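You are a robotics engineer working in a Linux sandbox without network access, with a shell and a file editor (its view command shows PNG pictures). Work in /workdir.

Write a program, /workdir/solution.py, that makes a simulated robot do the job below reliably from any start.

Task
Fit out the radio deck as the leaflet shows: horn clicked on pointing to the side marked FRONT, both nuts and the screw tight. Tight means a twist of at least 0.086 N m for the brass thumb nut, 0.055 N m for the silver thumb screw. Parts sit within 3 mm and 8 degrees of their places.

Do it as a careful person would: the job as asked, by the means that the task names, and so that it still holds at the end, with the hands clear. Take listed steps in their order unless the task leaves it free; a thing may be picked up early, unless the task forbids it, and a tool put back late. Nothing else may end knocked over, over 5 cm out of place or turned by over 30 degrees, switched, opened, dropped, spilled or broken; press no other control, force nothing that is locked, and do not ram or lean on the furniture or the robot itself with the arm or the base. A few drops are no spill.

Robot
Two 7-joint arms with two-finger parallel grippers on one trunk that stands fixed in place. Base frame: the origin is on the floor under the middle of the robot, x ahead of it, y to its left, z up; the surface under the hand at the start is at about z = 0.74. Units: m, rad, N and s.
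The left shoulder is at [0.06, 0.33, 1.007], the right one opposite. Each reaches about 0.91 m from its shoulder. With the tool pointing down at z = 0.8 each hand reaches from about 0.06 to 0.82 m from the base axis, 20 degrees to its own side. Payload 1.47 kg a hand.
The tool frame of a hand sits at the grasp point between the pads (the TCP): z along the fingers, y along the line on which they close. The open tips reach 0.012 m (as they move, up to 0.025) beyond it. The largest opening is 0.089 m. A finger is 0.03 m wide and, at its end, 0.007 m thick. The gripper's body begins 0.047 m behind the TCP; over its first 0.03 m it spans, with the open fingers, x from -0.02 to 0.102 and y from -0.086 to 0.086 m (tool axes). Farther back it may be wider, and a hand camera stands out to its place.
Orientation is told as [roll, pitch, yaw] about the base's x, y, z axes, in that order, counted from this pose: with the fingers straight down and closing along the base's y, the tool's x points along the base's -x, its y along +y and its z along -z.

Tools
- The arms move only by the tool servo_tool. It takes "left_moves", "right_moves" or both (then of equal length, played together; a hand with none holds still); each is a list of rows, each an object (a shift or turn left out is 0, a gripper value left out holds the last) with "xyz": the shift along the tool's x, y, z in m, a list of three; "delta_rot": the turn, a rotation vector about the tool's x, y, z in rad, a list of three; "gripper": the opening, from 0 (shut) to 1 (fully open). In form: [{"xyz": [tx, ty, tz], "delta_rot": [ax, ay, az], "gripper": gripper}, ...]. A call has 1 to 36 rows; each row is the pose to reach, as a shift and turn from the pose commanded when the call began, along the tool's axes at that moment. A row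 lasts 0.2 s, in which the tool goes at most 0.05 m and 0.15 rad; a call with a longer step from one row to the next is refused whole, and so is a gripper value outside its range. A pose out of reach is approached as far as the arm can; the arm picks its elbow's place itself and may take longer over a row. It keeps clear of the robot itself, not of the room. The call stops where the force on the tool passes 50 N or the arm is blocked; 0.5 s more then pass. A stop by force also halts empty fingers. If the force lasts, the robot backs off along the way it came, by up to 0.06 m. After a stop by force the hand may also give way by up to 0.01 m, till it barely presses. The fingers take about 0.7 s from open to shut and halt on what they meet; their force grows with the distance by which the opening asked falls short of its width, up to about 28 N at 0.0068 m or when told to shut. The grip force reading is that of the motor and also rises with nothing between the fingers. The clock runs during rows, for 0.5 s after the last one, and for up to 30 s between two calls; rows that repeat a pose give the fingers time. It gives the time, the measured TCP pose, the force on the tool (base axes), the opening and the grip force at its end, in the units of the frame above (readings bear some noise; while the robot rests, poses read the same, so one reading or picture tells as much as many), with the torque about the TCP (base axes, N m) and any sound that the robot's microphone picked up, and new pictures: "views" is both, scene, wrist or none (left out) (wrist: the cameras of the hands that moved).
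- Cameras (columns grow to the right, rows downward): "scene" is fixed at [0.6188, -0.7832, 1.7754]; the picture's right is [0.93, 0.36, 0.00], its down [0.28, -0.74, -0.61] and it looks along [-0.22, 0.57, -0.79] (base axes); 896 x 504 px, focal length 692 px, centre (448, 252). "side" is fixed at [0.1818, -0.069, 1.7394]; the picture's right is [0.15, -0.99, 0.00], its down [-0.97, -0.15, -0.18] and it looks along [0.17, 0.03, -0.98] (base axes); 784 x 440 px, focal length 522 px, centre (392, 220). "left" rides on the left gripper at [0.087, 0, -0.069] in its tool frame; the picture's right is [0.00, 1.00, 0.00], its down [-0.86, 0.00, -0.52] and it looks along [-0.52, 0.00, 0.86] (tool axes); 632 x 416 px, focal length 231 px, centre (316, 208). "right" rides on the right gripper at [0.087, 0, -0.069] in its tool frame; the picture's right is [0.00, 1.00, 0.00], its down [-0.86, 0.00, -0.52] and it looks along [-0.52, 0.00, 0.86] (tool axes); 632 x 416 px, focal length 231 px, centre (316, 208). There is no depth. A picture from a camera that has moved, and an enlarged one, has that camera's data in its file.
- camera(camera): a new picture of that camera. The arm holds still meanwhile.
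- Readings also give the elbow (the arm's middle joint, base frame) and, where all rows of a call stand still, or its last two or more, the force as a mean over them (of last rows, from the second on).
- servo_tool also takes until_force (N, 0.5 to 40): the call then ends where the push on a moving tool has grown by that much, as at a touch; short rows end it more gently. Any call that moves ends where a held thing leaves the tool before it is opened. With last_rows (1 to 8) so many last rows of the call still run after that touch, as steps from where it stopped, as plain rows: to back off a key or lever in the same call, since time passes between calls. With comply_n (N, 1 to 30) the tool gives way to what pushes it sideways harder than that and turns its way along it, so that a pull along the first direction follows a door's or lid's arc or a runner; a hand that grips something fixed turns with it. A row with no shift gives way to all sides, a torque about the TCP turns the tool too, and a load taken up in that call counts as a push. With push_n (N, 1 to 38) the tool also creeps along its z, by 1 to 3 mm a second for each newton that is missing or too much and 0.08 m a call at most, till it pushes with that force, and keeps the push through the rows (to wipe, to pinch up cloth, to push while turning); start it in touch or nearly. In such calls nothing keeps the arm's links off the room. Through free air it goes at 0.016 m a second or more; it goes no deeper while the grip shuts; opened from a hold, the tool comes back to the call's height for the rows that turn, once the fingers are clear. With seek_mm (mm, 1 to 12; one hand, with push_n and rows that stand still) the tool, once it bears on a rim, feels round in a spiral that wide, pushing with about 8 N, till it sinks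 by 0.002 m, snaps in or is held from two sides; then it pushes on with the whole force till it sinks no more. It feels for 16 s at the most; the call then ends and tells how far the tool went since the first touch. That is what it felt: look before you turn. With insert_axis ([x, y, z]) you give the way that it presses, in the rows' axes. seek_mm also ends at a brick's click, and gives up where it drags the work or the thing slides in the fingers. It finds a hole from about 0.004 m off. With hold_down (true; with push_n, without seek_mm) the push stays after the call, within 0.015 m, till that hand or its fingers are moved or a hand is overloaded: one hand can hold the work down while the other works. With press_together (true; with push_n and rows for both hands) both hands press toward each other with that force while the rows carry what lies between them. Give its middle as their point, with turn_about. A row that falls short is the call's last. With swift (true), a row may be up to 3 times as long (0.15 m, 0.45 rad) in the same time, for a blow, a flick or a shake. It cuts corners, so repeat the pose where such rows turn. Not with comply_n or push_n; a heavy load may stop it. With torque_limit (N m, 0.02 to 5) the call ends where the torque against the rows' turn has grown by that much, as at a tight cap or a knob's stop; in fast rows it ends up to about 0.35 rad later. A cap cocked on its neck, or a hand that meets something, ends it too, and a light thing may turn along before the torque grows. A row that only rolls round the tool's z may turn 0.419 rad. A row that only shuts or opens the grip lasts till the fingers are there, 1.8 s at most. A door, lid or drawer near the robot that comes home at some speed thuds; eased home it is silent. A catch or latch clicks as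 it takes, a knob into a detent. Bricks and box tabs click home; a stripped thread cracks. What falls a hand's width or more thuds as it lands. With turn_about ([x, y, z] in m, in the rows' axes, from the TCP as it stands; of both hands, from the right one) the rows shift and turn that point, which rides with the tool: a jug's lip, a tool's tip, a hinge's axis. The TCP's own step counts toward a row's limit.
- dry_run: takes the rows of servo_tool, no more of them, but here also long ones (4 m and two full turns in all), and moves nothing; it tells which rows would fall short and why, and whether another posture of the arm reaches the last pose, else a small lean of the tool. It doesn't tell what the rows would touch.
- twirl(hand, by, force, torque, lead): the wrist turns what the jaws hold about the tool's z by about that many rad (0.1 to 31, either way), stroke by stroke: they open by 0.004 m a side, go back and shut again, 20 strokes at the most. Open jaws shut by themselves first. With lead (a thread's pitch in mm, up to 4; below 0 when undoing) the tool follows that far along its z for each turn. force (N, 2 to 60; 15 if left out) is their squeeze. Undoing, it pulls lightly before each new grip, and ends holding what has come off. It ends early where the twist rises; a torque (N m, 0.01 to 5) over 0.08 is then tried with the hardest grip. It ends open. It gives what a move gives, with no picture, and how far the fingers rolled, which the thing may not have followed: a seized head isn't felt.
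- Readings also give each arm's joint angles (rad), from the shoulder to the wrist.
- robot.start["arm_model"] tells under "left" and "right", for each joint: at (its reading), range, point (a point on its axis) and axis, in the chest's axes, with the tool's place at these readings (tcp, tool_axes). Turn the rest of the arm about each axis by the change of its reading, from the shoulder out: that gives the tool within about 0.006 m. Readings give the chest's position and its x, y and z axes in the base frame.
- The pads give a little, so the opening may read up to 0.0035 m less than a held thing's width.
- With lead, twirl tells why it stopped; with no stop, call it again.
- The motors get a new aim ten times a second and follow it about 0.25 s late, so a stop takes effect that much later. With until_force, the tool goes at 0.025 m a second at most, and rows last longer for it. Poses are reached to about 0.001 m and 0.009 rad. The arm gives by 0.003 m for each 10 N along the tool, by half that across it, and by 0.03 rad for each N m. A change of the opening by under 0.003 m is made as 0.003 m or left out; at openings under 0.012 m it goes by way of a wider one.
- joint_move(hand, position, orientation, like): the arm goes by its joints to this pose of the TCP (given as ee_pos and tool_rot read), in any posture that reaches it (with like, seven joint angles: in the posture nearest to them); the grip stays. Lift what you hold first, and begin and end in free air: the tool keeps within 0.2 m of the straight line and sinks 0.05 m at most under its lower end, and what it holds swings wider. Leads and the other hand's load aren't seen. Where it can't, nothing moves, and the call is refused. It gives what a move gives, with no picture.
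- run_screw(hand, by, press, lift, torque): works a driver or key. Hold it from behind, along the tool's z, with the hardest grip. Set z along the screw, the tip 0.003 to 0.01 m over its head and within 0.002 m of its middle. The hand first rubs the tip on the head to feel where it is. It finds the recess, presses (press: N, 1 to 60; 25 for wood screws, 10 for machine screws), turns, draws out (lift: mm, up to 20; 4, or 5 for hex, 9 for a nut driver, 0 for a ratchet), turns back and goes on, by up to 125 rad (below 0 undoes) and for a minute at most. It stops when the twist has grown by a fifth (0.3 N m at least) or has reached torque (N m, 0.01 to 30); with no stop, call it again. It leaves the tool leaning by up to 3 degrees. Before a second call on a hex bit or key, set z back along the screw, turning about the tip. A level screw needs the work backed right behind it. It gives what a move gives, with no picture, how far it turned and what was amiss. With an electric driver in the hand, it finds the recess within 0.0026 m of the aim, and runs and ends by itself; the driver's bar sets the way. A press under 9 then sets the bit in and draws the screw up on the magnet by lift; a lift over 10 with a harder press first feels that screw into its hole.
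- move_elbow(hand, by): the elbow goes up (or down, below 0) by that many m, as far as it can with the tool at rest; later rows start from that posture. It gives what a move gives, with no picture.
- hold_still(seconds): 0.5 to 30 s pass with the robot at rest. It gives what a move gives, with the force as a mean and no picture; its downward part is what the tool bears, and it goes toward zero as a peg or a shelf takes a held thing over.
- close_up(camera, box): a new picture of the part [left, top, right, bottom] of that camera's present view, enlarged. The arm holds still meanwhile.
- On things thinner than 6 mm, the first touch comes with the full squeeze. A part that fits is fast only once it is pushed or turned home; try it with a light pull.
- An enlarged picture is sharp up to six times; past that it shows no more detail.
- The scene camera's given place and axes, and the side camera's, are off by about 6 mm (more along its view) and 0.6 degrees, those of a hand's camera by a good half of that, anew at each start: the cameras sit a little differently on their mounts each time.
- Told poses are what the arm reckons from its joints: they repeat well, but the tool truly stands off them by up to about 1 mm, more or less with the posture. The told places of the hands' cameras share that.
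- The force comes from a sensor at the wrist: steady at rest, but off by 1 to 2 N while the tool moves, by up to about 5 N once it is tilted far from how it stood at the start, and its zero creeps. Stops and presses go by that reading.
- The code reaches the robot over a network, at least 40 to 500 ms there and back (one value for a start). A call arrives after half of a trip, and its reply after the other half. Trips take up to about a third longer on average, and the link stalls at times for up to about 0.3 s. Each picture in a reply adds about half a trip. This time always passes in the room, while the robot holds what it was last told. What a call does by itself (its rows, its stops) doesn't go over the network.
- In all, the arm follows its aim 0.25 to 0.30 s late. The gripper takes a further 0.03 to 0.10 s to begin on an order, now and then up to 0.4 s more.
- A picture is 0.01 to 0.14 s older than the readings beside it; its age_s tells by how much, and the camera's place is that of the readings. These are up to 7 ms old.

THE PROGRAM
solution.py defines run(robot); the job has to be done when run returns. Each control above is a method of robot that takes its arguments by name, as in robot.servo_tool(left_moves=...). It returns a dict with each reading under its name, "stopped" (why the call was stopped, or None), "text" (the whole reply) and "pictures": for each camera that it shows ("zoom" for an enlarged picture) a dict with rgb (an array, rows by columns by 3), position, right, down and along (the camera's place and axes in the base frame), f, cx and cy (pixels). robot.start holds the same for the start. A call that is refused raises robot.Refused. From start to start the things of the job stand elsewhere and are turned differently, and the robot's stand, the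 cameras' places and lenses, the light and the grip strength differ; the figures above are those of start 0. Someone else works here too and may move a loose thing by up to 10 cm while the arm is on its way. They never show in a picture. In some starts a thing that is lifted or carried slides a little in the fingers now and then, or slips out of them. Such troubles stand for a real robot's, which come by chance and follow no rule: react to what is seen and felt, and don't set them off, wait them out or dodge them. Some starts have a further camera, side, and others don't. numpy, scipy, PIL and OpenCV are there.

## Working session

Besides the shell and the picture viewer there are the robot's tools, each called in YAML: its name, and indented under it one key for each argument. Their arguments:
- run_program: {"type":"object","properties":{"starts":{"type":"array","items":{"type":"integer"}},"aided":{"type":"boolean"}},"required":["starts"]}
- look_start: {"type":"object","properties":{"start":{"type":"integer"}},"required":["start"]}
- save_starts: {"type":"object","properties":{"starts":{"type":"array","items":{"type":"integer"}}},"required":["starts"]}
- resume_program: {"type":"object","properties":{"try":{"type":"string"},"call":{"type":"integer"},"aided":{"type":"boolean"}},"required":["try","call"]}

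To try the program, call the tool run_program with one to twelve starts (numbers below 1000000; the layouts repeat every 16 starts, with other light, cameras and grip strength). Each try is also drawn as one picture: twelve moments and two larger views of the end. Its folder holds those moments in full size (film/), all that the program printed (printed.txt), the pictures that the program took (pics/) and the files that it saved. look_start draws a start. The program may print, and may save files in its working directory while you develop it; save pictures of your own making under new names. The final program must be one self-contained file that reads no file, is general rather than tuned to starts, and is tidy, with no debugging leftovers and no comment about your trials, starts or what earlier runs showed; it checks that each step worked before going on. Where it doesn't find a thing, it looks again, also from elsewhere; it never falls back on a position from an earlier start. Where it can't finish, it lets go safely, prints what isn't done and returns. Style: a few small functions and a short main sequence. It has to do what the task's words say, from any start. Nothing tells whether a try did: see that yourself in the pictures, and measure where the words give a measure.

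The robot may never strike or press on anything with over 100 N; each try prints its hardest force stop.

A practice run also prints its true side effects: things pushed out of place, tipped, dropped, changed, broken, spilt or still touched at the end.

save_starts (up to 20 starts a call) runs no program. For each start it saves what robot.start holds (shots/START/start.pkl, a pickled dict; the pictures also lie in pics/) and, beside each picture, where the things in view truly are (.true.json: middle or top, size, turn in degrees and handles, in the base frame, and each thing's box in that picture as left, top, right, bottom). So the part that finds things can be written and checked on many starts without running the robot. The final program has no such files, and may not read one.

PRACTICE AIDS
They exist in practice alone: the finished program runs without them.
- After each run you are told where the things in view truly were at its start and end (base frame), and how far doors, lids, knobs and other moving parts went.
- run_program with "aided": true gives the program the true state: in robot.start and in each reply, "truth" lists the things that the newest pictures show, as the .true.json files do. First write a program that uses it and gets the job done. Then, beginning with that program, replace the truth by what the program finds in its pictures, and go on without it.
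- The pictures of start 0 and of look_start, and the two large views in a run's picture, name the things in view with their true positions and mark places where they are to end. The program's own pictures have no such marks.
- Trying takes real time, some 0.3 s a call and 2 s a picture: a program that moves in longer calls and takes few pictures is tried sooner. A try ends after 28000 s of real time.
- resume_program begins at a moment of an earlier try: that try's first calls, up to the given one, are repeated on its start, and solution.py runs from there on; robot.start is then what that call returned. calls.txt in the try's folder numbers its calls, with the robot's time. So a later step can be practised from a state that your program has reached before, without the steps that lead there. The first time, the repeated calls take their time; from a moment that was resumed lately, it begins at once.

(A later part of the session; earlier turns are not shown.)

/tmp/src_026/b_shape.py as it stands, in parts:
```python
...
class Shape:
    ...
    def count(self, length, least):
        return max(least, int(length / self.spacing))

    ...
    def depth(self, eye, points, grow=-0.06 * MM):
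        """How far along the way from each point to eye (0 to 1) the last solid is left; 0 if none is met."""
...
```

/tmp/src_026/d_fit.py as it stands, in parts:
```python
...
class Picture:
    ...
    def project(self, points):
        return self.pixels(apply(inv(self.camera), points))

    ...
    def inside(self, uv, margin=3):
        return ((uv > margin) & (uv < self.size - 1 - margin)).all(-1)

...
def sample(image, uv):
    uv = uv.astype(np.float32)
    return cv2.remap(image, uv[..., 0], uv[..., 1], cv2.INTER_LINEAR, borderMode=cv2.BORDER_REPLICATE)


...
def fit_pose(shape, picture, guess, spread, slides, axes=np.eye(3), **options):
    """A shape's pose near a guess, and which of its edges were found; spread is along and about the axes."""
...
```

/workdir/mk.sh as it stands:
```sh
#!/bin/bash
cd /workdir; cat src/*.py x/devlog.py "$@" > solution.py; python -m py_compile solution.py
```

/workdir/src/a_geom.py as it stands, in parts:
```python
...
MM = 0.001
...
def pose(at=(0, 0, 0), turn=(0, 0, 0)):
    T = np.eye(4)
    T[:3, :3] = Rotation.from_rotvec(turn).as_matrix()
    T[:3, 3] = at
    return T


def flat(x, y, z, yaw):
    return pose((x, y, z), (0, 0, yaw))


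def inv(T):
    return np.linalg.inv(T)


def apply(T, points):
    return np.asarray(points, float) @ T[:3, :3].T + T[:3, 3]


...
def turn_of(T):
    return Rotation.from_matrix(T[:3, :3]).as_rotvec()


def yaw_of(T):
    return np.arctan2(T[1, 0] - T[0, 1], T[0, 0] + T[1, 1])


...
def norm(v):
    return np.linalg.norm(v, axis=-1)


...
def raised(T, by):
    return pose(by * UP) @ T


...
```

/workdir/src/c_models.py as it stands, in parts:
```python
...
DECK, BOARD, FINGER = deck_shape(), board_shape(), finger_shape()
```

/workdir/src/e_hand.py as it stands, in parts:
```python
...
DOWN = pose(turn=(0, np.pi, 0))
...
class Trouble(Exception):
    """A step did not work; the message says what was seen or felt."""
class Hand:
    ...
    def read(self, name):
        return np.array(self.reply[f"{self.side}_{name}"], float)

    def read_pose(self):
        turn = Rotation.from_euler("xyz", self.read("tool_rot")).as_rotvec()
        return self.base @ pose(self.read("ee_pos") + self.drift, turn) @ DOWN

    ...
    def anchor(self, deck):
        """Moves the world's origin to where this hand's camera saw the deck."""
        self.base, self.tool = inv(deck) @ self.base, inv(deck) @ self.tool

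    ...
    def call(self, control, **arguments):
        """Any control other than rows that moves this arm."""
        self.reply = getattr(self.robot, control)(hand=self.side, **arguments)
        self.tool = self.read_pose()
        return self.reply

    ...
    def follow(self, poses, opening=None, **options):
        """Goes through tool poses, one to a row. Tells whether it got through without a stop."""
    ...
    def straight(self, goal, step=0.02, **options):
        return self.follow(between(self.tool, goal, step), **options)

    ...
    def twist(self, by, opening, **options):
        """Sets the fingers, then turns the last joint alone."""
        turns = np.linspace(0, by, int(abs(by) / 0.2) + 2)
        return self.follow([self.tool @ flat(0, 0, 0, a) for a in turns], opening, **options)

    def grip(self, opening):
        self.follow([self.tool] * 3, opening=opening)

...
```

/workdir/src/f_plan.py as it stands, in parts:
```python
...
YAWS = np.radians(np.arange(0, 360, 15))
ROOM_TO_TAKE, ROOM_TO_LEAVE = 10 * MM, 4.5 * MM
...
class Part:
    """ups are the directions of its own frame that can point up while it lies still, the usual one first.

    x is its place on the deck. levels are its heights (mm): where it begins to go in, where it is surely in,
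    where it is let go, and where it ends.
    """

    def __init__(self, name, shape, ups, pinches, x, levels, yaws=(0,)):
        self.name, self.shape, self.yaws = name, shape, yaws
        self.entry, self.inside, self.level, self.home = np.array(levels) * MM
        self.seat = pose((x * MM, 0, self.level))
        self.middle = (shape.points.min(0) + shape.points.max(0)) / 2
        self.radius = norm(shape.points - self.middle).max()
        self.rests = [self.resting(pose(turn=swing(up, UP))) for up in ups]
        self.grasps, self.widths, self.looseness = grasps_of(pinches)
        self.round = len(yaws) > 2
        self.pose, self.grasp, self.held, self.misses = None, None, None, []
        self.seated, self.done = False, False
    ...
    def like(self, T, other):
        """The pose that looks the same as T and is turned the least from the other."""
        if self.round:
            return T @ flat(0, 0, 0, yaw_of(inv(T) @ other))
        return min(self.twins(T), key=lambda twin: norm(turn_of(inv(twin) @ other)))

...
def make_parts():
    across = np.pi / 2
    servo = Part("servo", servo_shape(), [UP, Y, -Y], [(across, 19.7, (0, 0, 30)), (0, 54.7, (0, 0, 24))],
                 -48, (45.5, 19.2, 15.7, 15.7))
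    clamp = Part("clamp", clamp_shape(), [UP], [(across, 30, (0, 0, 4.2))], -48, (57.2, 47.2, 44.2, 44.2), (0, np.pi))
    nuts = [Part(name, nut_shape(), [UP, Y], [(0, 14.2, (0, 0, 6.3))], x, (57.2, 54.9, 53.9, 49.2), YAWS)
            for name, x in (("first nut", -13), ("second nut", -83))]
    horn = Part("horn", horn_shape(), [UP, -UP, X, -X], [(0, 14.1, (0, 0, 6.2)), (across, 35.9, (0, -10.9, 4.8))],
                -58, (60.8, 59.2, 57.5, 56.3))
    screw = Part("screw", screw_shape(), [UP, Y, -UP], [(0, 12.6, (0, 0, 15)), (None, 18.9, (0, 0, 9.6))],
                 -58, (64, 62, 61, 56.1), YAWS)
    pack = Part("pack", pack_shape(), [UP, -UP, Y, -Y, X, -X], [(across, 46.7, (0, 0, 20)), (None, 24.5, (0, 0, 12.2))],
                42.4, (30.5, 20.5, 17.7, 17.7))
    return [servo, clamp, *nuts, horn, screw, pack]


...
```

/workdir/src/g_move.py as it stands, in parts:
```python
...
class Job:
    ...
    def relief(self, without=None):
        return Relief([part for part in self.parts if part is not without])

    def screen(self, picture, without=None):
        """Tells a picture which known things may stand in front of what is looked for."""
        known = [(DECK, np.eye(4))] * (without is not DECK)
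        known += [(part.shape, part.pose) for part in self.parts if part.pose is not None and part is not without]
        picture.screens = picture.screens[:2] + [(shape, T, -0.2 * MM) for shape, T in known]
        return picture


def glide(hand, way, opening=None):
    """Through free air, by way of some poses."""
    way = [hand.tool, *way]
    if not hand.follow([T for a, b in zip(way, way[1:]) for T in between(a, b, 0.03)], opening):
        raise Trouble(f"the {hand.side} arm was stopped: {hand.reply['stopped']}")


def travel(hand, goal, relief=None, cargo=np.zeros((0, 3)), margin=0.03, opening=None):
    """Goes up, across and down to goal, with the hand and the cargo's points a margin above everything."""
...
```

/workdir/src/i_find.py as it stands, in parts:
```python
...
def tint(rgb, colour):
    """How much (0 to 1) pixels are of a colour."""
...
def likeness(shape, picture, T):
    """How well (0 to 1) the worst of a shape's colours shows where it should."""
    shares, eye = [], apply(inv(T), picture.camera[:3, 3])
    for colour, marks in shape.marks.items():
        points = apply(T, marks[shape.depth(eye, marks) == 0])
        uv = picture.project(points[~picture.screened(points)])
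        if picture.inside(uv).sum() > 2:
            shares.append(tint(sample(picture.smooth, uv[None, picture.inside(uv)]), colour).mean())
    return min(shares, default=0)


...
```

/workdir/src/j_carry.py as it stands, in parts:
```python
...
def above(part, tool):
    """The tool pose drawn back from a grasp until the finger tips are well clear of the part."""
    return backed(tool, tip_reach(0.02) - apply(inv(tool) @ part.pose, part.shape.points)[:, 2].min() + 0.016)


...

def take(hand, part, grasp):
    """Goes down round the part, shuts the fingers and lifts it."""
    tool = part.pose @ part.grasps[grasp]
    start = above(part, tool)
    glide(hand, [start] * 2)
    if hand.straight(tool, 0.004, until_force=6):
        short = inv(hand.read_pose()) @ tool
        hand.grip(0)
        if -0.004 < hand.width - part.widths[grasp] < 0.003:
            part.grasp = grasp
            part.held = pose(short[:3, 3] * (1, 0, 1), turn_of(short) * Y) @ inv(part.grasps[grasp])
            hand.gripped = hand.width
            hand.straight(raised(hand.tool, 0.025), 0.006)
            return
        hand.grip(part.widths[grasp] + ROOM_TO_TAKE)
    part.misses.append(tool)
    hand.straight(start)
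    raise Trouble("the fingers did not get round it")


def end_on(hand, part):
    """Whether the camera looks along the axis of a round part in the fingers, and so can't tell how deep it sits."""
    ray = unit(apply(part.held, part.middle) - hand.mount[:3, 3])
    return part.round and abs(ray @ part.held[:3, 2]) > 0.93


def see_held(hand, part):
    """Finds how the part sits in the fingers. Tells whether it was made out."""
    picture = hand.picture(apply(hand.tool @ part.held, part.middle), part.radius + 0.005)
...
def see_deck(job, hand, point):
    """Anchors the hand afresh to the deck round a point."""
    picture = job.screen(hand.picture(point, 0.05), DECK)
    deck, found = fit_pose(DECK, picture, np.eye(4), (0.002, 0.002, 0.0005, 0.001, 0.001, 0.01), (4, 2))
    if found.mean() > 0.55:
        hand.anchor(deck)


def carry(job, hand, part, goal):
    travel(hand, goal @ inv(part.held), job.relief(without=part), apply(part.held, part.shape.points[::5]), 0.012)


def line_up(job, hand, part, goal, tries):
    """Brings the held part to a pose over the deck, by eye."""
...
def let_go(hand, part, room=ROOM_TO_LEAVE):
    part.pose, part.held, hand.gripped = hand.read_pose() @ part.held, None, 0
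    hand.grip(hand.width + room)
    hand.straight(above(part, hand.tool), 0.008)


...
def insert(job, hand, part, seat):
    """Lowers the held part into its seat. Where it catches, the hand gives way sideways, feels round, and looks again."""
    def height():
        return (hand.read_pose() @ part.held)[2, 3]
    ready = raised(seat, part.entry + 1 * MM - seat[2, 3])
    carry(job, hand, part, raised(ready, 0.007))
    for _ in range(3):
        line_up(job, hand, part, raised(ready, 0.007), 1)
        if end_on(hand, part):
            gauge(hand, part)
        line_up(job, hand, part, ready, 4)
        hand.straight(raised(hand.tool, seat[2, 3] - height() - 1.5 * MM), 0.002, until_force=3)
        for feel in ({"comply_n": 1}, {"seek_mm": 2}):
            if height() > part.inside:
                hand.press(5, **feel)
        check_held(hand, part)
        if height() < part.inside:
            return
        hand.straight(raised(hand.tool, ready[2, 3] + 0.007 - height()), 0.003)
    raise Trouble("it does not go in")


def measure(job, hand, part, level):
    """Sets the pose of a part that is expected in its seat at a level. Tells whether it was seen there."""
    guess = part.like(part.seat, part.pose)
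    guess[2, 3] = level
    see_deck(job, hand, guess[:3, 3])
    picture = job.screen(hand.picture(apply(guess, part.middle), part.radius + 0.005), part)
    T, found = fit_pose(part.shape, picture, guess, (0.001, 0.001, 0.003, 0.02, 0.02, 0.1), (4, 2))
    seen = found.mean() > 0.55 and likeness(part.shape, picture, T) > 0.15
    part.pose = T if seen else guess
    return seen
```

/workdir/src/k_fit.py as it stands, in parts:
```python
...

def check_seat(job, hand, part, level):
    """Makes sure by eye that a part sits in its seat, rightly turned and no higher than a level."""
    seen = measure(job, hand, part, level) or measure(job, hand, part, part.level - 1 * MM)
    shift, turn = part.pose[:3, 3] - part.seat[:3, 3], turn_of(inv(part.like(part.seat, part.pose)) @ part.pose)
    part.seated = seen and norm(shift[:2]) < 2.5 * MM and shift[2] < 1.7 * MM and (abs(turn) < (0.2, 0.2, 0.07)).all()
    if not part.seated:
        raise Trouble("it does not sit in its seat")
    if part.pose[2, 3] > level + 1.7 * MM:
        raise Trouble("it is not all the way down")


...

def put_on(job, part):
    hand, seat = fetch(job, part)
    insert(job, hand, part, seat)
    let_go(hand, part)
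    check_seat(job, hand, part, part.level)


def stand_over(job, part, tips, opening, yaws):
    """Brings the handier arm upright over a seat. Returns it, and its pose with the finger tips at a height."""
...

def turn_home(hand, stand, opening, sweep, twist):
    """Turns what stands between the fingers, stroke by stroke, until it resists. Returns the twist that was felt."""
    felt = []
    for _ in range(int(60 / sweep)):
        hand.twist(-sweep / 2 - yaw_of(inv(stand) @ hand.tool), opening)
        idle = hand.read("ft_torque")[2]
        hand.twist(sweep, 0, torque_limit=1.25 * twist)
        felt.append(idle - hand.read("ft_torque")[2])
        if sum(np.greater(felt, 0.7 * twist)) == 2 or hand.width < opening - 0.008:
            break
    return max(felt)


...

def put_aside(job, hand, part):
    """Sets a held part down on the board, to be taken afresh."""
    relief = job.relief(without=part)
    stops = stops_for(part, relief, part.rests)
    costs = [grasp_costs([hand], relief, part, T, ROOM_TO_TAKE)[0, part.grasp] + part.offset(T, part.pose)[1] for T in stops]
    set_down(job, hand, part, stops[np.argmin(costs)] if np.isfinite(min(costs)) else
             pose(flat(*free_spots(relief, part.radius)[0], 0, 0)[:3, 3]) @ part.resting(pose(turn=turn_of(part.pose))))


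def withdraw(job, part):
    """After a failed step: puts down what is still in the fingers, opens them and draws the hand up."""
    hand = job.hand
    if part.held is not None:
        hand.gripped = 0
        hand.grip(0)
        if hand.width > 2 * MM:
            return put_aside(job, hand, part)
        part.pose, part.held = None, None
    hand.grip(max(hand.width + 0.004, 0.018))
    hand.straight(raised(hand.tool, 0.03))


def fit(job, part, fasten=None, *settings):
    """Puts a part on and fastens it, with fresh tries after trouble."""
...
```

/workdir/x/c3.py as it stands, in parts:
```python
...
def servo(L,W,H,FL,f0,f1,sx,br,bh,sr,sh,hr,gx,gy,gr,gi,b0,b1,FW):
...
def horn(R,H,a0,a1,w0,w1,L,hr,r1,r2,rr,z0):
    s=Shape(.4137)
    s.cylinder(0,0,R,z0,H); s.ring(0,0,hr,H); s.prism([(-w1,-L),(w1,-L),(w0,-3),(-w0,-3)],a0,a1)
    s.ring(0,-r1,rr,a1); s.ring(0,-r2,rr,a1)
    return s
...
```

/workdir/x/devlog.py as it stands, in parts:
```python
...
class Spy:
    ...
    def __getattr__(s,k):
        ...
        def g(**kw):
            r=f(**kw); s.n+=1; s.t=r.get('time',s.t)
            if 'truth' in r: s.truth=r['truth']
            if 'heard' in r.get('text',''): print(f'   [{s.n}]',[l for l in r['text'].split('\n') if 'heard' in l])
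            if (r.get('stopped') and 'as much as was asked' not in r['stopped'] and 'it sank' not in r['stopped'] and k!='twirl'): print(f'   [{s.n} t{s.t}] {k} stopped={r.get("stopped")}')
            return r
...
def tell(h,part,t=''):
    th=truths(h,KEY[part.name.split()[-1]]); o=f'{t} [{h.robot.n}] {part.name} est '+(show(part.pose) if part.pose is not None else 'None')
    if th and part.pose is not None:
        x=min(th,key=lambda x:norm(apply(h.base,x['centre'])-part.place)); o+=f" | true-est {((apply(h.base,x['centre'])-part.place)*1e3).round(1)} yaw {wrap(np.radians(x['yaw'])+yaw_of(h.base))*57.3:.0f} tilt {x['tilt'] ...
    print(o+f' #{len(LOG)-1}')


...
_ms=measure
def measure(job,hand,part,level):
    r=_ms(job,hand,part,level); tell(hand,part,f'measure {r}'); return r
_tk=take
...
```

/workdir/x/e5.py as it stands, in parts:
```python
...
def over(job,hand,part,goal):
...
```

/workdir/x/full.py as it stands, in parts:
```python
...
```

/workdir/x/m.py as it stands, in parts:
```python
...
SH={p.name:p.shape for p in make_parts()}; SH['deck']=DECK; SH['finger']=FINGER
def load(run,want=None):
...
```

```bash
cd /workdir && sed -n '/SNAP to_first/,/SNAP to_horn/p' runs/029_start9/full.txt | cut -c1-200 | head -70; grep -n "measure False" runs/029_start*/full.txt | cut -c1-200 | head -40
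```

```text
SNAP to_first call 147
take left lean0 spot[0. 5.] [151] first nut est [-194.18  -63.29   -0.06] r[  0.   0. -15.] | true-est [-0.1  0.5 -0.9] yaw -100 tilt 0 #52
    until_force [153] t 245.9 tool [-195.   -63.4   25.6] F [ 0.1 -0.3 -0.1] T [0.05 0.02 0.  ] w 0.0239 
    until_force [168] t 259.0 part [-13.    0.1  53.9] F [ 0.  -0.3  0.3] T [ 0.07 -0.05 -0.01] w 0.0148 stopped in row 3 (left hand): touch
measure True [173] first nut est [-12.74   0.05  53.48] r[  0.1  -0.2 -30.1] | true-est [-1.   0.4 -0.6] yaw -115 tilt 0 #62
    until_force [178] t 268.3 tool [-13.   -0.1  78.7] F [ 0.3 -0.1 -0.4] T [0.   0.03 0.  ] w 0.0186 
   [184 t289.9] servo_tool stopped=stopped in row 15 (left hand): the torque grew by the amount asked; the commanded pose is now the measured one
    torque_limit [184] t 289.9 tool [-12.3  -0.1  78.6] F [ 0.  -0.4 -0.3] T [ 0.02  0.05 -0.01] w 0.0148 stopped in row 15 (left hand): the torque grew by the amount asked
   [186 t297.8] servo_tool stopped=stopped in row 15 (left hand): the torque grew by the amount asked; the commanded pose is now the measured one
    torque_limit [186] t 297.8 tool [-11.9  -0.2  78.6] F [ 1.3 -2.3  0.6] T [ 0.    0.13 -0.01] w 0.0148 stopped in row 15 (left hand): the torque grew by the amount asked
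   [192 t320.5] servo_tool stopped=stopped in row 15 (left hand): the torque grew by the amount asked; the commanded pose is now the measured one
    torque_limit [192] t 320.5 tool [-12.4  -0.6  78.7] F [ 0.4 -2.   0. ] T [-0.01  0.05  0.  ] w 0.0144 stopped in row 15 (left hand): the torque grew by the amount asked
   [194 t328.1] servo_tool stopped=stopped in row 15 (left hand): the torque grew by the amount asked; the commanded pose is now the measured one
    torque_limit [194] t 328.1 tool [-13.   -0.6  78.4] F [ 0.6 -1.  -0.3] T [ 0.04  0.05 -0.01] w 0.0148 stopped in row 15 (left hand): the torque grew by the amount asked
   [196 t335.5] servo_tool stopped=stopped in row 15 (left hand): the torque grew by the amount asked; the commanded pose is now the measured one
    torque_limit [196] t 335.5 tool [-12.2  -0.4  78.1] F [ 0.8 -1.6 -0.4] T [-0.01  0.09 -0.02] w 0.0144 stopped in row 15 (left hand): the torque grew by the amount asked
   [200 t350.6] servo_tool stopped=stopped in row 15 (left hand): the torque grew by the amount asked; the commanded pose is now the measured one
    torque_limit [200] t 350.6 tool [-12.6  -0.3  78.3] F [ 1.1 -0.8 -0.3] T [ 0.    0.09 -0.02] w 0.0148 stopped in row 15 (left hand): the torque grew by the amount asked
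   [204 t366.0] servo_tool stopped=stopped in row 15 (left hand): the torque grew by the amount asked; the commanded pose is now the measured one
    torque_limit [204] t 366.0 tool [-12.8  -0.3  78.4] F [ 0.3 -0.2  0. ] T [ 0.02  0.1  -0.02] w 0.0144 stopped in row 15 (left hand): the torque grew by the amount asked
   [206 t374.0] servo_tool stopped=stopped in row 15 (left hand): the torque grew by the amount asked; the commanded pose is now the measured one
    torque_limit [206] t 374.0 tool [-12.6  -0.4  78.4] F [ 1.6 -0.8 -0.3] T [ 0.05  0.09 -0.01] w 0.0148 stopped in row 15 (left hand): the torque grew by the amount asked
   [208 t381.4] servo_tool stopped=stopped in row 15 (left hand): the torque grew by the amount asked; the commanded pose is now the measured one
    torque_limit [208] t 381.4 tool [-12.7  -0.6  78.6] F [ 1.6 -0.3 -0.4] T [ 0.08  0.05 -0.04] w 0.0148 stopped in row 15 (left hand): the torque grew by the amount asked
   [210 t387.5] servo_tool stopped=stopped in row 6 (left hand): the torque grew by the amount asked; the commanded pose is now the measured one
    torque_limit [210] t 387.5 tool [-13.3  -0.5  78.4] F [ 0.2 -0.8 -0.4] T [ 0.04  0.06 -0.08] w 0.0148 stopped in row 6 (left hand): the torque grew by the amount asked
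   [212 t390.8] servo_tool stopped=stopped in row 3 (left hand): the torque grew by the amount asked; the commanded pose is now the measured one
    torque_limit [212] t 390.8 tool [-13.5  -0.3  78.6] F [ 0.6 -0.3 -0.4] T [ 0.12  0.07 -0.09] w 0.0144 stopped in row 3 (left hand): the torque grew by the amount asked
    twirl [214] t 404.5 tool [-13.1  -0.2  78.8] F [ 0.3 -0.1 -0.3] T [ 0.02  0.06 -0.01] w 0.0236 fingers rolled: 0.017 | strokes: 2 | stopped: the twist at the wrist rose to the torque asked for
measure True [218] first nut est [-12.52  -0.18  48.73] r[  0.   -0.2 -30.1] | true-est [-0.9  0.7 -0.6] yaw -130 tilt 0 #65
SNAP to_second call 218
found [228] second nut est [-224.41  -70.47   -0.06] r[-0.  0.  0.] | true-est [-0.3  0.6 -1.5] yaw -7 tilt 0 #68
take left lean0 spot[0. 5.] [232] second nut est [-224.1   -69.28   -0.06] r[   0.    0. -180.] | true-est [-0.6 -0.6 -1.5] yaw -7 tilt 0 #69
    until_force [234] t 432.9 tool [-223.9  -69.5   25.5] F [ 0.4 -0.1  0. ] T [ 0.    0.05 -0.01] w 0.0243 
    until_force [252] t 446.8 part [-83.1   0.3  53.7] F [ 0.6 -0.2  0. ] T [0.02 0.04 0.02] w 0.0148 stopped in row 3 (left hand): touch
measure True [257] second nut est [-82.83   0.21  53.57] r[ -0.3  -0.1 179.7] | true-est [-0.8 -0.1 -0.8] yaw -9 tilt 0 #81
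    until_force [262] t 459.3 tool [-83.   -0.3  78.7] F [ 0.3  0.  -0.4] T [-0.03  0.04  0.01] w 0.0198 
   [368 t659.9] servo_tool stopped=stopped in row 4 (left hand): the torque grew by the amount asked; the commanded pose is now the measured one
    torque_limit [368] t 659.9 tool [-83.1  -0.7  78.7] F [ 0.9  0.  -0.1] T [-0.1   0.08 -0.04] w 0.0148 stopped in row 4 (left hand): the torque grew by the amount asked
   [370 t662.7] servo_tool stopped=stopped in row 4 (left hand): the torque grew by the amount asked; the commanded pose is now the measured one
    torque_limit [370] t 662.7 tool [-83.   -0.7  78.6] F [ 0.1 -0.2 -0.2] T [-0.05  0.01 -0.06] w 0.0148 stopped in row 4 (left hand): the torque grew by the amount asked
   [372 t665.5] servo_tool stopped=stopped in row 4 (left hand): the torque grew by the amount asked; the commanded pose is now the measured one
    torque_limit [372] t 665.5 tool [-83.1  -0.8  78.5] F [ 0.9 -0.1 -0.3] T [-0.02  0.06 -0.06] w 0.0144 stopped in row 4 (left hand): the torque grew by the amount asked
    twirl [374] t 677.4 tool [-82.3  -0.9  78.6] F [ 0.3 -0.1  0. ] T [0.01 0.04 0.01] w 0.0228 fingers rolled: 0.017 | strokes: 2 | stopped: the twist at the wrist rose to the torque asked for
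measure True [378] second nut est [-82.84  -0.7   48.96] r[ -0.1   0.2 179.7] | true-est [-0.5 -0.1 -0.3] yaw -33 tilt 0 #84
measure True [380] servo est [-47.81   0.34  16.1 ] r[-0.1 -0.9  0.2] | true-est [-0.7 -0.  -1.2] yaw 0 tilt 0 #86
SNAP to_horn call 380
runs/029_start0/full.txt:34:measure False [245] first nut est [-13.    0.   49.2] r[ 0.   0.  29.8] | true-est [-0.7  0.7  0.1] yaw -48 tilt 0 #76
runs/029_start0/full.txt:35:measure False [247] first nut est [-13.    0.   52.9] r[ 0.   0.  29.8] | true-est [-0.8  0.8 -3.6] yaw -48 tilt 0 #78
runs/029_start0/full.txt:58:measure False [310] first nut est [-13.    0.   49.2] r[ 0.   0.  60.2] | true-est [0.2 0.8 0.1] yaw -75 tilt 0 #95
runs/029_start0/full.txt:59:measure False [312] first nut est [-13.    0.   52.9] r[ 0.   0.  60.2] | true-est [ 0.2  0.8 -3.6] yaw -75 tilt 0 #97
runs/029_start10/full.txt:105:measure False [409] second nut est [-83.    0.   49.2] r[  0.   0. 105.] | true-est [-1.2 -6.9 -0.4] yaw 116 tilt 0 #92
runs/029_start10/full.txt:106:measure False [411] second nut est [-83.    0.   52.9] r[  0.   0. 105.] | true-est [-1.2 -6.9 -4.1] yaw 116 tilt 0 #94
runs/029_start3/full.txt:55:measure False [294] first nut est [-13.    0.   49.2] r[ 0.   0.  45.1] | true-est [ 0.8 -1.3 -0.8] yaw 154 tilt 0 #89
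runs/029_start3/full.txt:56:measure False [296] first nut est [-13.    0.   52.9] r[ 0.   0.  45.1] | true-est [ 0.8 -1.3 -4.4] yaw 154 tilt 0 #91
runs/029_start5/full.txt:35:measure False [260] first nut est [-13.    0.   49.2] r[ 0.  0. 30.] | true-est [0.4 0.8 0.6] yaw -48 tilt 0 #84
runs/029_start5/full.txt:36:measure False [262] first nut est [-13.    0.   52.9] r[ 0.  0. 30.] | true-est [ 0.4  0.7 -3.2] yaw -48 tilt 0 #86
runs/029_start6/full.txt:46:measure False [252] first nut est [-13.    0.   49.2] r[ 0.  0. 45.] | true-est [ 1.5 -0.5 -0.2] yaw -28 tilt 0 #81
runs/029_start6/full.txt:47:measure False [254] first nut est [-13.    0.   52.9] r[ 0.  0. 45.] | true-est [ 1.4 -0.5 -3.8] yaw -28 tilt 0 #83
runs/029_start7/full.txt:37:measure False [258] first nut est [-13.    0.   49.2] r[ 0.   0.  30.1] | true-est [-0.1  0.1 -0.6] yaw -41 tilt 0 #82
runs/029_start7/full.txt:38:measure False [260] first nut est [-13.    0.   52.9] r[ 0.   0.  30.1] | true-est [-0.2  0.3 -4.2] yaw -41 tilt 0 #84
runs/029_start8/full.txt:44:measure False [249] first nut est [-13.    0.   49.2] r[ 0.   0.  45.1] | true-est [ 0.5 -0.5 -0.2] yaw -85 tilt 0 #74
runs/029_start8/full.txt:45:measure False [251] first nut est [-13.    0.   52.9] r[ 0.   0.  45.1] | true-est [ 0.5 -0.5 -3.9] yaw -85 tilt 0 #76
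```

```bash
cd /workdir && cat > x/t9.py <<'EOF'
exec(open('/workdir/x/m.py').read().split("if __name__")[0])
for run,ix in (('029_start0',76),('029_start3',89),('029_start5',84),('029_start6',81),('029_start7',82),('029_start8',74),('029_start9',65)):
    p=load(run,lambda i,d:i==ix)[0]; n,T,s=p.d['fits'][-1]; T=p.camera@T; sh=SH[n]
    eye=apply(inv(T),p.camera[:3,3]); m=sh.marks['yellow']; pts=apply(T,m[sh.depth(eye,m)==0]); uv=p.project(pts)
    v=sample(p.smooth,uv[None])[0]; print(run,n,round(s,2),round(likeness(sh,p,T),2)); print(v.round().astype(int).tolist())
EOF
python x/t9.py; python x/m.py 029_start0:76,029_start3:89,029_start5:84,029_start6:81,029_start7:82,029_start9:65 x 3 500 nofit
```

```text
029_start0 first nut 0.88 0.13
[[254, 254, 199], [255, 255, 219], [255, 255, 246], [255, 255, 255], [254, 255, 254], [255, 255, 255], [255, 255, 255], [254, 254, 252], [255, 254, 245], [255, 255, 220], [255, 255, 207], [255, 255, 205], [96, 63, 11], [59, 51, 28], [68, 57, 26], [52, 45, 25], [34, 32, 21], [29, 30, 22], [69, 58, 42]]
029_start3 first nut 0.91 0.12
[[252, 254, 254], [252, 254, 243], [252, 254, 238], [254, 255, 247], [254, 254, 243], [253, 254, 235], [254, 254, 230], [254, 255, 254], [253, 254, 254], [252, 253, 254], [253, 255, 254], [254, 254, 255], [105, 86, 23], [43, 52, 51], [51, 49, 32], [47, 40, 19], [22, 23, 20], [29, 39, 46], [111, 84, 36]]
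029_start5 first nut 0.91 0.14
[[247, 247, 246], [248, 249, 247], [247, 248, 246], [247, 247, 246], [248, 248, 247], [247, 248, 247], [246, 247, 246], [246, 247, 245], [246, 248, 245], [247, 247, 246], [246, 248, 245], [247, 248, 246], [92, 75, 17], [58, 53, 31], [70, 61, 28], [50, 45, 23], [39, 34, 20], [45, 38, 25], [106, 85, 52]]
029_start6 first nut 0.92 0.08
[[254, 249, 242], [254, 248, 242], [254, 249, 242], [254, 248, 242], [254, 249, 241], [254, 250, 238], [254, 249, 243], [252, 247, 240], [255, 251, 244], [255, 251, 244], [254, 249, 242], [254, 250, 243], [146, 113, 31], [54, 57, 58], [73, 64, 36], [43, 37, 22], [26, 28, 25], [37, 43, 44], [97, 82, 50]]
029_start7 first nut 0.91 0.09
[[253, 254, 209], [253, 253, 237], [254, 254, 254], [254, 255, 255], [253, 253, 253], [254, 254, 254], [254, 254, 253], [254, 255, 255], [255, 255, 252], [254, 254, 246], [254, 254, 232], [254, 254, 223], [102, 82, 26], [59, 55, 37], [54, 56, 42], [65, 55, 28], [24, 29, 28], [28, 39, 50], [108, 75, 35]]
029_start8 first nut 0.9 0.06
[[255, 255, 255], [255, 255, 245], [255, 255, 240], [255, 255, 245], [255, 255, 245], [255, 255, 239], [255, 255, 233], [255, 255, 255], [255, 254, 254], [255, 255, 255], [255, 255, 255], [255, 255, 255], [109, 86, 34], [64, 69, 50], [70, 62, 38], [59, 52, 34], [27, 30, 26], [33, 51, 78], [78, 62, 50]]
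029_start9 first nut 0.97 0.78
[[129, 102, 34], [122, 97, 31], [123, 98, 30], [129, 103, 32], [132, 105, 33], [132, 105, 33], [133, 105, 35], [134, 107, 35], [134, 106, 34], [136, 108, 35], [134, 107, 36], [130, 105, 35], [82, 74, 25], [57, 47, 22], [59, 49, 16], [57, 62, 42], [53, 53, 31], [41, 40, 25], [34, 34, 28]]
```

View /workdir/v/a.png

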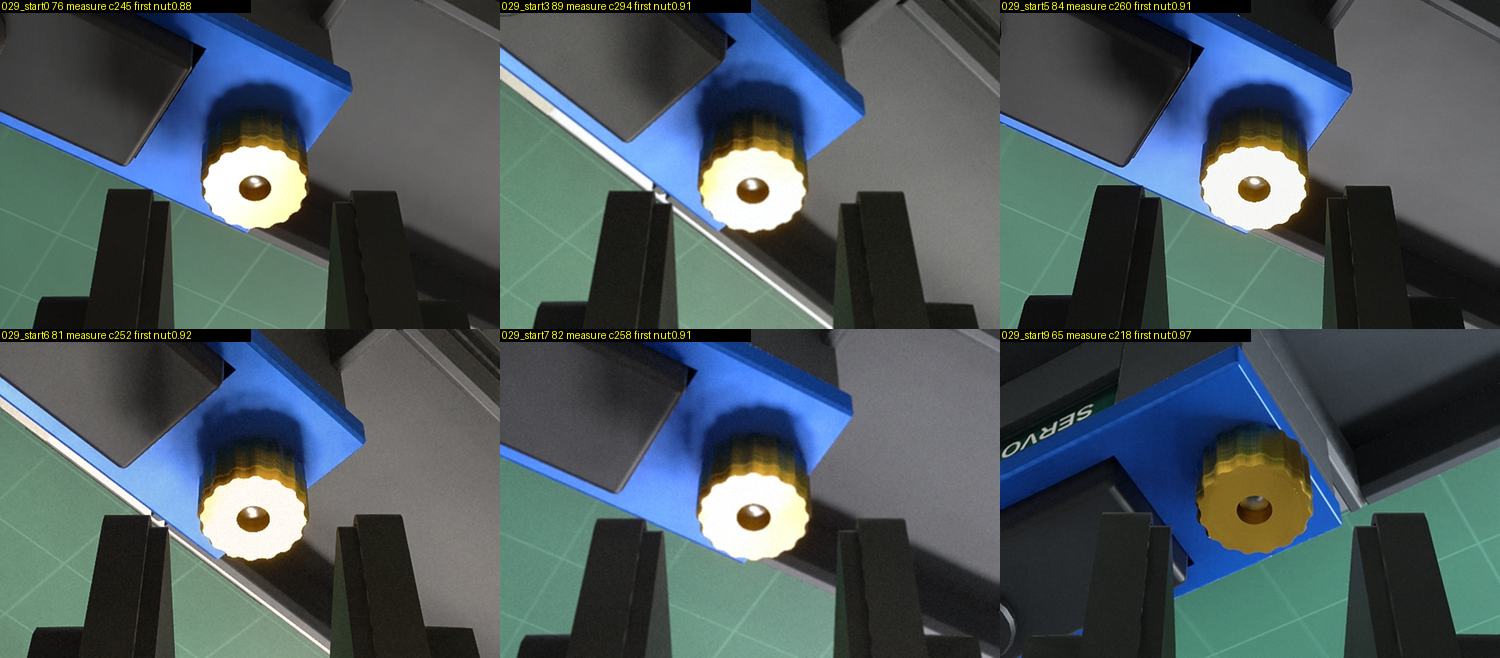

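```bash
cd /workdir && cp -r src /tmp/src_029 && python - <<'EOF'
import re
def sub(f,a,b):
    s=open(f).read(); assert s.count(a)==1,(f,a,s.count(a)); open(f,'w').write(s.replace(a,b))
sub('src/i_find.py','''    """How well (0 to 1) the worst of a shape's colours shows where it should."""''','''    """How well (0 to 1) the worst of a shape's colours shows where it should. Glare counts as half."""''')
sub('src/i_find.py','''            shares.append(tint(sample(picture.smooth, uv[None, picture.inside(uv)]), colour).mean())
''','''            rgb = sample(picture.smooth, uv[None, picture.inside(uv)])
            shares.append(np.maximum(tint(rgb, colour), 0.5 * (rgb[..., :2].min(-1) > 230)).mean())
''')
# parts
sub('src/f_plan.py','''    where it is let go, and where it ends.
    """

    def __init__(self, name, shape, ups, pinches, x, levels, yaws=(0,)):
        self.name, self.shape, self.yaws = name, shape, yaws
''','''    where it is let go, and where it ends. It comes down aside of x where something stands close by.
    """

    def __init__(self, name, shape, ups, pinches, x, levels, yaws=(0,), aside=0):
        self.name, self.shape, self.yaws, self.lead_in = name, shape, yaws, np.array([aside, 0, 7]) * MM
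''')
sub('src/f_plan.py','42.4, (30.5, 20.5, 17.7, 17.7))','42.6, (30.5, 20.5, 17.7, 17.7), aside=6)')
# take
sub('src/j_carry.py',open('src/j_carry.py').read().split('def take(')[1].split('def end_on')[0],'''hand, part, grasp):
    """Goes down round the part, shuts the fingers and lifts it."""
    tool = part.pose @ part.grasps[grasp]
    start = above(part, tool)
    glide(hand, [start] * 2)
    if not hand.straight(tool, 0.004, until_force=6):
        hand.straight(raised(hand.tool, 0.7 * MM))
    short = inv(hand.read_pose()) @ tool
    if abs(short[2, 3]) < 2 * MM:
        hand.grip(0)
        if -0.004 < hand.width - part.widths[grasp] < 0.003:
            part.grasp, hand.gripped = grasp, hand.width
            part.held = pose(short[:3, 3] * (1, 0, 1), turn_of(short) * Y) @ inv(part.grasps[grasp])
            return lift(hand, part, 0.025)
        hand.grip(part.widths[grasp] + ROOM_TO_TAKE)
    part.misses.append(tool)
    hand.straight(start)
    raise Trouble("the fingers did not get round it")


def lift(hand, part, by):
    """Lifts the held part, or lets it go where it holds on to something."""
    if not hand.straight(raised(hand.tool, by), 0.005, until_force=8):
        let_go(hand, part)
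        raise Trouble("it does not come loose")


''')
sub('src/j_carry.py','''    deck, found = fit_pose(DECK, picture, np.eye(4), (0.002, 0.002, 0.0005, 0.001, 0.001, 0.01), (4, 2))
    if found.mean() > 0.55:
        hand.anchor(deck)
''','''    for slack, slides in ((1, (4, 2)), (4, (16, 6, 3))):
        spread = (0.002 * slack, 0.002 * slack, 0.0005, 0.001, 0.001, 0.01 * slack)
        deck, found = fit_pose(DECK, picture, np.eye(4), spread, slides)
        if found.mean() > 0.55:
            return hand.anchor(deck)
''')
sub('src/j_carry.py','''    carry(job, hand, part, raised(ready, 0.007))
    for _ in range(3):
        line_up(job, hand, part, raised(ready, 0.007), 1)
''','''    over = pose(part.lead_in) @ ready
    carry(job, hand, part, over)
    for _ in range(3):
        line_up(job, hand, part, over, 1)
''')
sub('src/j_carry.py','''        hand.straight(raised(hand.tool, ready[2, 3] + 0.007 - height()), 0.003)
''','''        lift(hand, part, over[2, 3] - height())
''')
s=open('src/j_carry.py').read()
s=s.split('def measure(')[0]+'''def measure(job, hand, part, level):
    """Looks for a part in its seat, at a level or as high as it was let go. Returns its pose, or None."""
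    seat = part.like(part.seat, part.pose)
    see_deck(job, hand, seat[:3, 3])
    picture = job.screen(hand.picture(apply(seat, part.middle), part.radius + 0.009), part)
    guesses = [raised(seat, z - seat[2, 3]) for z in {level, part.level}]
    T, found = max((fit_pose(part.shape, picture, guess, (0.001, 0.001, 0.003, 0.02, 0.02, 0.1), (4, 2))
                    for guess in guesses), key=lambda fit: fit[1].mean())
    return T if found.mean() > (0.55 if likeness(part.shape, picture, T) > 0.15 else 0.8) else None


def step_round(job, hand, part):
    """Brings the hand upright over a part's seat, with the camera on another side."""
    yaw, top = yaw_of(hand.tool @ DOWN), apply(part.seat, part.shape.points)[:, 2].max()
    views = [flat(*part.seat[:2, 3], top + 0.04, yaw + turn) @ DOWN for turn in (-1.0, 1.0)]
    travel(hand, min(views, key=hand.strain), job.relief(), margin=0.008)
'''
open('src/j_carry.py','w').write(s)
s=open('src/k_fit.py').read()
a=s.index('def check_seat'); b=s.index('def put_on')
s=s[:a]+'''def sits(part, T, level):
    """Whether a pose is one in the part's seat. What is yet to be fastened must be turned the more exactly."""
    shift, turn = T[:3, 3] - part.seat[:3, 3], turn_of(inv(part.like(part.seat, T)) @ T)
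    limits = (0.2, 0.2, 0.07 if level > part.home else 0.12)
    return norm(shift[:2]) < 2.5 * MM and shift[2] < 1.7 * MM and (abs(turn) < limits).all()


def check_seat(job, hand, part, level):
    """Makes sure by eye, from up to three sides, that a part sits in its seat and no higher than a level."""
    for look in range(3):
        if look:
            step_round(job, hand, part)
        T = measure(job, hand, part, level)
        part.seated = T is not None and sits(part, T, level)
        if part.seated and T[2, 3] < level + 1.7 * MM:
            part.pose = flat(*T[:2, 3], level, yaw_of(T))
            return T
    raise Trouble("it is not all the way down" if part.seated else "it does not sit in its seat")


def aim_at_spline(job, servo, horn):
    """The servo has play in its well; the horn goes where its spline has come to stand."""
    horn.seat[:2, 3] = apply(check_seat(job, job.hand, servo, servo.home), (-0.01, 0, 0.044))[:2]


'''+s[b:]
a=s.index('def turn_home'); b=s.index('def put_aside')
s=s[:a]+'''def wind_back(hand, stand, yaw, opening):
    """Opens the fingers, centres them afresh and turns them to a yaw."""
    now = yaw_of(inv(stand) @ hand.tool)
    hand.follow([hand.tool, stand @ flat(0, 0, 0, now)], opening)
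    hand.twist(yaw - now, opening)


def turn_home(hand, stand, opening, sweep, twist):
    """Turns what stands between the fingers, stroke by stroke, until it resists. Returns the twist that was felt."""
    felt = []
    for _ in range(int(60 / sweep)):
        wind_back(hand, stand, -sweep / 2, opening)
        idle = hand.read("ft_torque")[2]
        hand.twist(sweep, 0, torque_limit=1.25 * twist)
        felt.append(idle - hand.read("ft_torque")[2])
        if sum(np.greater(felt, 0.7 * twist)) == 2 or hand.width < opening - 0.008:
            break
    return max(felt)


def tighten(job, part, tips, sweep, twist):
    """Turns a nut or the screw home with the finger tips at a height, and on until it bears well over twist."""
    opening = part.widths[0] + 0.005
    hand, stand = stand_over(job, part, tips, opening, YAWS if sweep > 1 else (0, np.pi))
    if not hand.straight(stand, 0.003, until_force=5):
        raise Trouble("the fingers do not get round it")
    felt, reached = turn_home(hand, stand, opening, sweep, twist), False
    for _ in range(3 if felt > 0.7 * twist else 0):
        wind_back(hand, stand, -0.3, opening)
        reached = "torque asked" in (hand.call("twirl", by=0.6, force=30, torque=twist + 0.035)["stopped"] or "")
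        if reached:
            break
    wind_back(hand, stand, 0, opening)
    glide(hand, [raised(stand, 0.022)])
    check_seat(job, hand, part, part.home)
    if not reached and felt < 1.15 * twist:
        raise Trouble("it does not come tight")


'''+s[b:]
s=s.replace('''        if hand.width > 2 * MM:
            return put_aside(job, hand, part)
''','''        if hand.width > 2 * MM:
            lift(hand, part, 0.02)
            return put_aside(job, hand, part)
''')
open('src/k_fit.py','w').write(s)
EOF
sed -n '/def click_on/,/^def wind_back/p' src/k_fit.py
```

```text
def click_on(job, horn):
    """Presses on the horn's hub with the shut fingers, harder and harder until it snaps onto the spline."""
    hand, stand = stand_over(job, horn, 0.068, 0, YAWS)
    hand.grip(0)
    hand.straight(stand, 0.005)
    hand.straight(raised(stand, -0.008), 0.002, until_force=2)
    snapped = any("snap" in hand.press(force, comply_n=1) for force in (12, 22, 28, 34))
    top = hand.tool[2, 3] - tip_reach(0)
    glide(hand, [raised(stand, 0.02)])
    hand.grip(0.025)
    check_seat(job, hand, horn, horn.home)
    if not snapped and top > horn.entry + 3.2 * MM:
        horn.seated = False
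        raise Trouble("it does not click on")


def wind_back(hand, stand, yaw, opening):
```

```bash
cd /workdir && python - <<'EOF'
def sub(f,a,b):
    s=open(f).read(); assert s.count(a)==1,(f,a,s.count(a)); open(f,'w').write(s.replace(a,b))
sub('src/k_fit.py','''    horn.seat[:2, 3] = apply(check_seat(job, job.hand, servo, servo.home), (-0.01, 0, 0.044))[:2]
''','''    T = measure(job, job.hand, servo, servo.home)
    horn.seat[:2, 3] = apply(servo.pose if T is None else T, (-0.01, 0, 0.044))[:2]
''')
sub('src/k_fit.py','''            part.pose = flat(*T[:2, 3], level, yaw_of(T))
            return T
''','''            part.pose = flat(*T[:2, 3], level, yaw_of(T))
            return
''')
sub('x/full.py','''    r=_ms(job,hand,part,level); tell(hand,part,f'measure {r}'); return r''','''    r=_ms(job,hand,part,level); old=part.pose; part.pose=r; tell(hand,part,'measure'); part.pose=old; return r''')
sub('x/devlog.py','''and 'it sank' not in r['stopped'] and k!='twirl')''','''and 'it sank' not in r['stopped'] and 'torque grew' not in r['stopped'] and k!='twirl')''')
EOF
head -40 runs/029_start11/full.txt | cut -c1-200; python x/m.py 029_start11 list,0,260; cat x/t3.py
```

```text
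found [122] servo est None #41
found [122] clamp est [-216.51   46.03    7.79] r[-0.  0. -0.] | true-est [ 0.8 -0.7 -0.4] yaw 0 tilt 0 #41
found [122] first nut est [-279.9   -46.39   -0.06] r[-0.  0.  0.] | true-est [ 1.3 -0.3 -0.5] yaw 104 tilt 0 #41
found [122] second nut est [-218.59  -26.2    -0.06] r[-0.  0. -0.] | true-est [ 1.  -0.4 -0.5] yaw 72 tilt 0 #41
found [122] horn est [-153.62   59.87    0.24] r[ 1.8 -3.7  9. ] | true-est [ 0.4 -0.6  0.1] yaw 9 tilt 5 #41
found [122] screw est [159.25 -45.98   6.24] r[ 35.9 105.6 105.6] | true-est [ 0.3 -0.9 -0.1] yaw -36 tilt 90 #41
found [122] pack est [290.61 -32.9   -0.36] r[-0.   0.  83.5] | true-est [-0.2 -1.2  0.1] yaw 84 tilt 0 #41
SNAP to_servo call 122
found [159] servo est None #52
servo: it is nowhere to be seen
found [199] servo est None #65
servo: it is nowhere to be seen
found [212] servo est [ 157.58 -116.85   -3.03] r[ 16.9   9.7 -64.7] | true-est [0.3 0.7 0.2] yaw -65 tilt 19 #70
take left lean8 spot[0. 7.] [221] servo est [ 156.35 -117.73   -3.05] r[ 17.   11.1 -65.2] | true-est [-0.9  0.8 -0.7] yaw -65 tilt 19 #71
    until_force [223] t 567.1 tool [ 154.7 -129.3   42.3] F [ 0.   0.  -0.1] T [-0.01 -0.02  0.  ] w 0.0295 
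    until_force [238] t 586.9 part [-48.    0.1  16.5] F [0. 0. 0.] T [ 0.01 -0.04  0.  ] w 0.0202 stopped in row 17 (left hand): touch
measure True [243] servo est [-47.39  -0.05  16.07] r[-0.  -0.1  0.1] | true-est [-1.   0.4 -0.9] yaw -0 tilt 0 #81
SNAP to_clamp call 243
take left lean0 spot[0. 7.] [247] clamp est [-216.08   45.3     7.79] r[  0.   -0.  179.9] | true-est [-0.3  0.3 -0.6] yaw -0 tilt 0 #82
    until_force [249] t 602.4 tool [-215.8   44.9   29.3] F [ 0.1  0.2 -0.1] T [-0.04  0.01  0.  ] w 0.0403 
    until_force [267] t 621.2 part [-48.1   0.1  44.9] F [-0.3  0.3  0.9] T [-0.06 -0.04  0.  ] w 0.0299 stopped in row 8 (left hand): touch
measure True [272] clamp est [-47.93   0.3   44.67] r[   0.5   -0.5 -180. ] | true-est [-1.3  0.2 -1.3] yaw -0 tilt 0 #94
SNAP to_first call 272
take right lean0 spot[0. 5.] [283] first nut est [-278.96  -47.66   -0.06] r[ 0. -0. 60.] | true-est [ 0.4  1.  -0.5] yaw 104 tilt 0 #95
    until_force [285] t 656.1 tool [-278.7  -48.3   25.4] F [ 0.1 -0.3 -0.6] T [ 0.06  0.02 -0.01] w 0.0245 
    until_force [300] t 673.0 part [-13.   -0.3  54.3] F [ 0.4 -0.2 -0.3] T [ 0.07 -0.01 -0.02] w 0.0144 stopped in row 3 (right hand): touch
measure True [305] first nut est [-12.92   0.2   53.84] r[ 0.1 -0.  30.2] | true-est [ 0.7  0.9 -0.4] yaw 74 tilt 0 #105
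    until_force [310] t 684.5 tool [-13.2   0.5  78.6] F [ 0.2 -0.4 -0.4] T [0.08 0.01 0.  ] w 0.0187 
   [340 t803.6] servo_tool stopped=stopped in row 10 (right hand): the torque grew by the amount asked; the commanded pose is now the measured one
    torque_limit [340] t 803.6 tool [-13.1  -0.   78.7] F [ 0.2 -1.1 -0.7] T [ 0.08  0.01 -0.07] w 0.0144 stopped in row 10 (right hand): the torque grew by the amount asked
   [342 t807.9] servo_tool stopped=stopped in row 3 (right hand): the torque grew by the amount asked; the commanded pose is now the measured one
    torque_limit [342] t 807.9 tool [-12.8  -0.3  78.6] F [-0.3 -0.8 -0.7] T [ 0.09  0.02 -0.06] w 0.0144 stopped in row 3 (right hand): the torque grew by the amount asked
    twirl [344] t 821.8 tool [-13.1  -0.2  78.6] F [ 0.  -0.7 -0.7] T [ 0.12 -0.01  0.01] w 0.0227 fingers rolled: 0.017 | strokes: 2 | stopped: the twist at the wrist rose to the torque asked for
measure True [348] first nut est [-12.98  -0.02  49.3 ] r[-0.1  0.2 30.2] | true-est [ 0.9  0.9 -0.1] yaw 57 tilt 0 #108
SNAP to_second call 348
take right lean0 spot[0. 5.] [352] second nut est [-218.1   -26.44   -0.06] r[ 0.  0. 45.] | true-est [ 1.1  0.3 -0.8] yaw 72 tilt 0 #109
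    until_force [354] t 836.0 tool [-217.9  -26.1   26. ] F [ 0.  -0.2 -1.1] T [ 0.04 -0.01  0.  ] w 0.0238 
    until_force [374] t 855.0 part [-83.4   0.4  54.4] F [ 0.6 -0.2 -0.6] T [ 0.05  0.06 -0.01] w 0.0148 stopped in row 3 (right hand): touch
measure True [379] second nut est [-83.28  -0.05  53.51] r[-0.1  0.3 75.1] | true-est [ 0.8  0.3 -0.3] yaw 86 tilt 0 #123
    until_force [384] t 866.9 tool [-83.4   0.2  78.8] F [ 0.2 -0.2 -0.7] T [0.04 0.01 0.  ] w 0.0202 
0:fit_fingers@9 1:find_deck@10 2:find_deck@11 3:calibrate@16 4:fit_fingers@20 5:calibrate@21 6:fit_fingers@25 7:calibrate@26 8:calibrate@30 9:calibrate@41 10:fit_fingers@45 11:calibrate@46 12:fit_fingers@50 13:calibrate@51 14:calibrate@55 15:search@65 16:recognise@66 17:recognise@67 18:recognise@68 19:recognise@69 20:recognise@70 21:recognise@71 22:recognise@72 23:recognise@73 24:search@77 25:recognise@78 26:recognise@79 27:recognise@80 28:recognise@81 29:recognise@82 30:search@91 31:recognise@92 32:recognise@93 33:recognise@94 34:recognise@95 35:search@99 36:recognise@100 37:recognise@101 38:search@110 39:search@120 40:recognise@121 41:recognise@122 42:search@126 43:recognise@127 44:recognise@128 45:search@132 46:recognise@133 47:search@138 48:recognise@139 49:search@148 50:recognise@149 51:search@154 52:search@159 53:search@165 54:search@169 55:search@173 56:recognise@174 57:search@183 58:recognise@184 59:recognise@185 60:search@190 61:recognise@191 62:recognise@192 63:search@197 64:recognise@198 65:recognise@199 66:search@205 67:recognise@206 68:recognise@207 69:search@211 70:recognise@212 71:recognise@221 72:see_held@226 73:see_held@230 74:see_deck@231 75:see_held@233 76:see_deck@234 77:see_held@236 78:see_deck@237 79:see_held@239 80:see_deck@242 81:measure@243 82:recognise@247 83:see_held@252 84:see_held@256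 85:see_deck@257 86:see_held@259 87:see_deck@260 
exec(open('x/m.py').read().split("if __name__")[0])
class FH:
    def __init__(s,p): s.p=p
    def picture(s,*a): return s.p
def tr(p,key):
    th=p.d['truth']; th=th if isinstance(th,list) else th['things']
    return [t for t in th if key in t['name']]
ims=[];lab=[]
for run in sys.argv[1].split(','):
    P=load(run); job=Job.__new__(Job); job.parts=make_parts(); S=None; out=[]
    for hand in ('left','right'):
      S=[s for s in P if s.tag=='survey' and s.d['hand']==hand][0]; todo=[p for p in P if p.tag.startswith('z_') and p.d['hand']==hand]
      for part in sorted(job.parts,key=lambda q:-q.radius):
        if part.pose is not None: continue
        k=part.name.split()[-1]; pl=np.array(sightings(job,part,S)); zs=[p for p in todo if p.tag=='z_'+k]
        if not zs:
            if len(pl): out.append(f'{k} absent, {len(pl)} proposals {(pl[:,:2]*1e3).round().tolist()}')
            continue
        p=zs[0]; todo.remove(p)
        t=min(tr(S,KEY[k]),key=lambda t:norm(p.project(apply(p.d['base'],t['centre']))-p.size/2)); c=apply(p.d['base'],t['centre'])
        d=norm(S.project(pl)-S.project(c))*.87 if len(pl) else np.array([99])
        rank=int(d.argmin()); place=pl[rank] if d.min()<35 else c
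        t0=time.time(); log=[]; fp=fit_pose
        def fit_pose(*a,**kw):
            r=fp(*a,**kw); log.append((round(float(r[1].mean()),2),round(float(likeness(a[0],a[1],r[0])),2))); return r
        recognise(job,part,FH(p),place); fit_pose=fp
        if part.pose is None: out.append(f"{k} rank{rank} d{d.min():.0f} NONE {log}"); im=cv2.resize(p.rgb,None,fx=2,fy=2)
        else:
            T=inv(p.d['base'])@part.pose
            out.append(f"{k} r{rank} d{d.min():.0f} e{((part.place-c)*1e3-(0,1,1)).round(0)} yaw{np.degrees(wrap(yaw_of(T)-np.radians(t['yaw']))):.0f} tilt{np.degrees(angle(T[:3,2],UP)):.0f}/{t['tilt']} {max(log)} n{len(log)} {time.time()-t0:.0f}s")
            im=draw(part.shape,p,part.pose)
        ims.append(Image.fromarray(im)); lab.append(run+' '+k)
    print(run); print('\n'.join('   '+o for o in out))
if len(sys.argv)>2: k=[i for i,l in enumerate(lab) if any(l.endswith(w) for w in sys.argv[2].split(","))]; ims=[ims[i].crop((300,150,964,682)) for i in k]; lab=[lab[i] for i in k]
mont(ims,"v/a.png",4,480,labels=lab)Traceback (most recent call last):
  File "<stdin>", line 12, in <module>
  File "<stdin>", line 2, in sub
AssertionError: ('x/full.py', "    r=_ms(job,hand,part,level); tell(hand,part,f'measure {r}'); return r", 0)
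```

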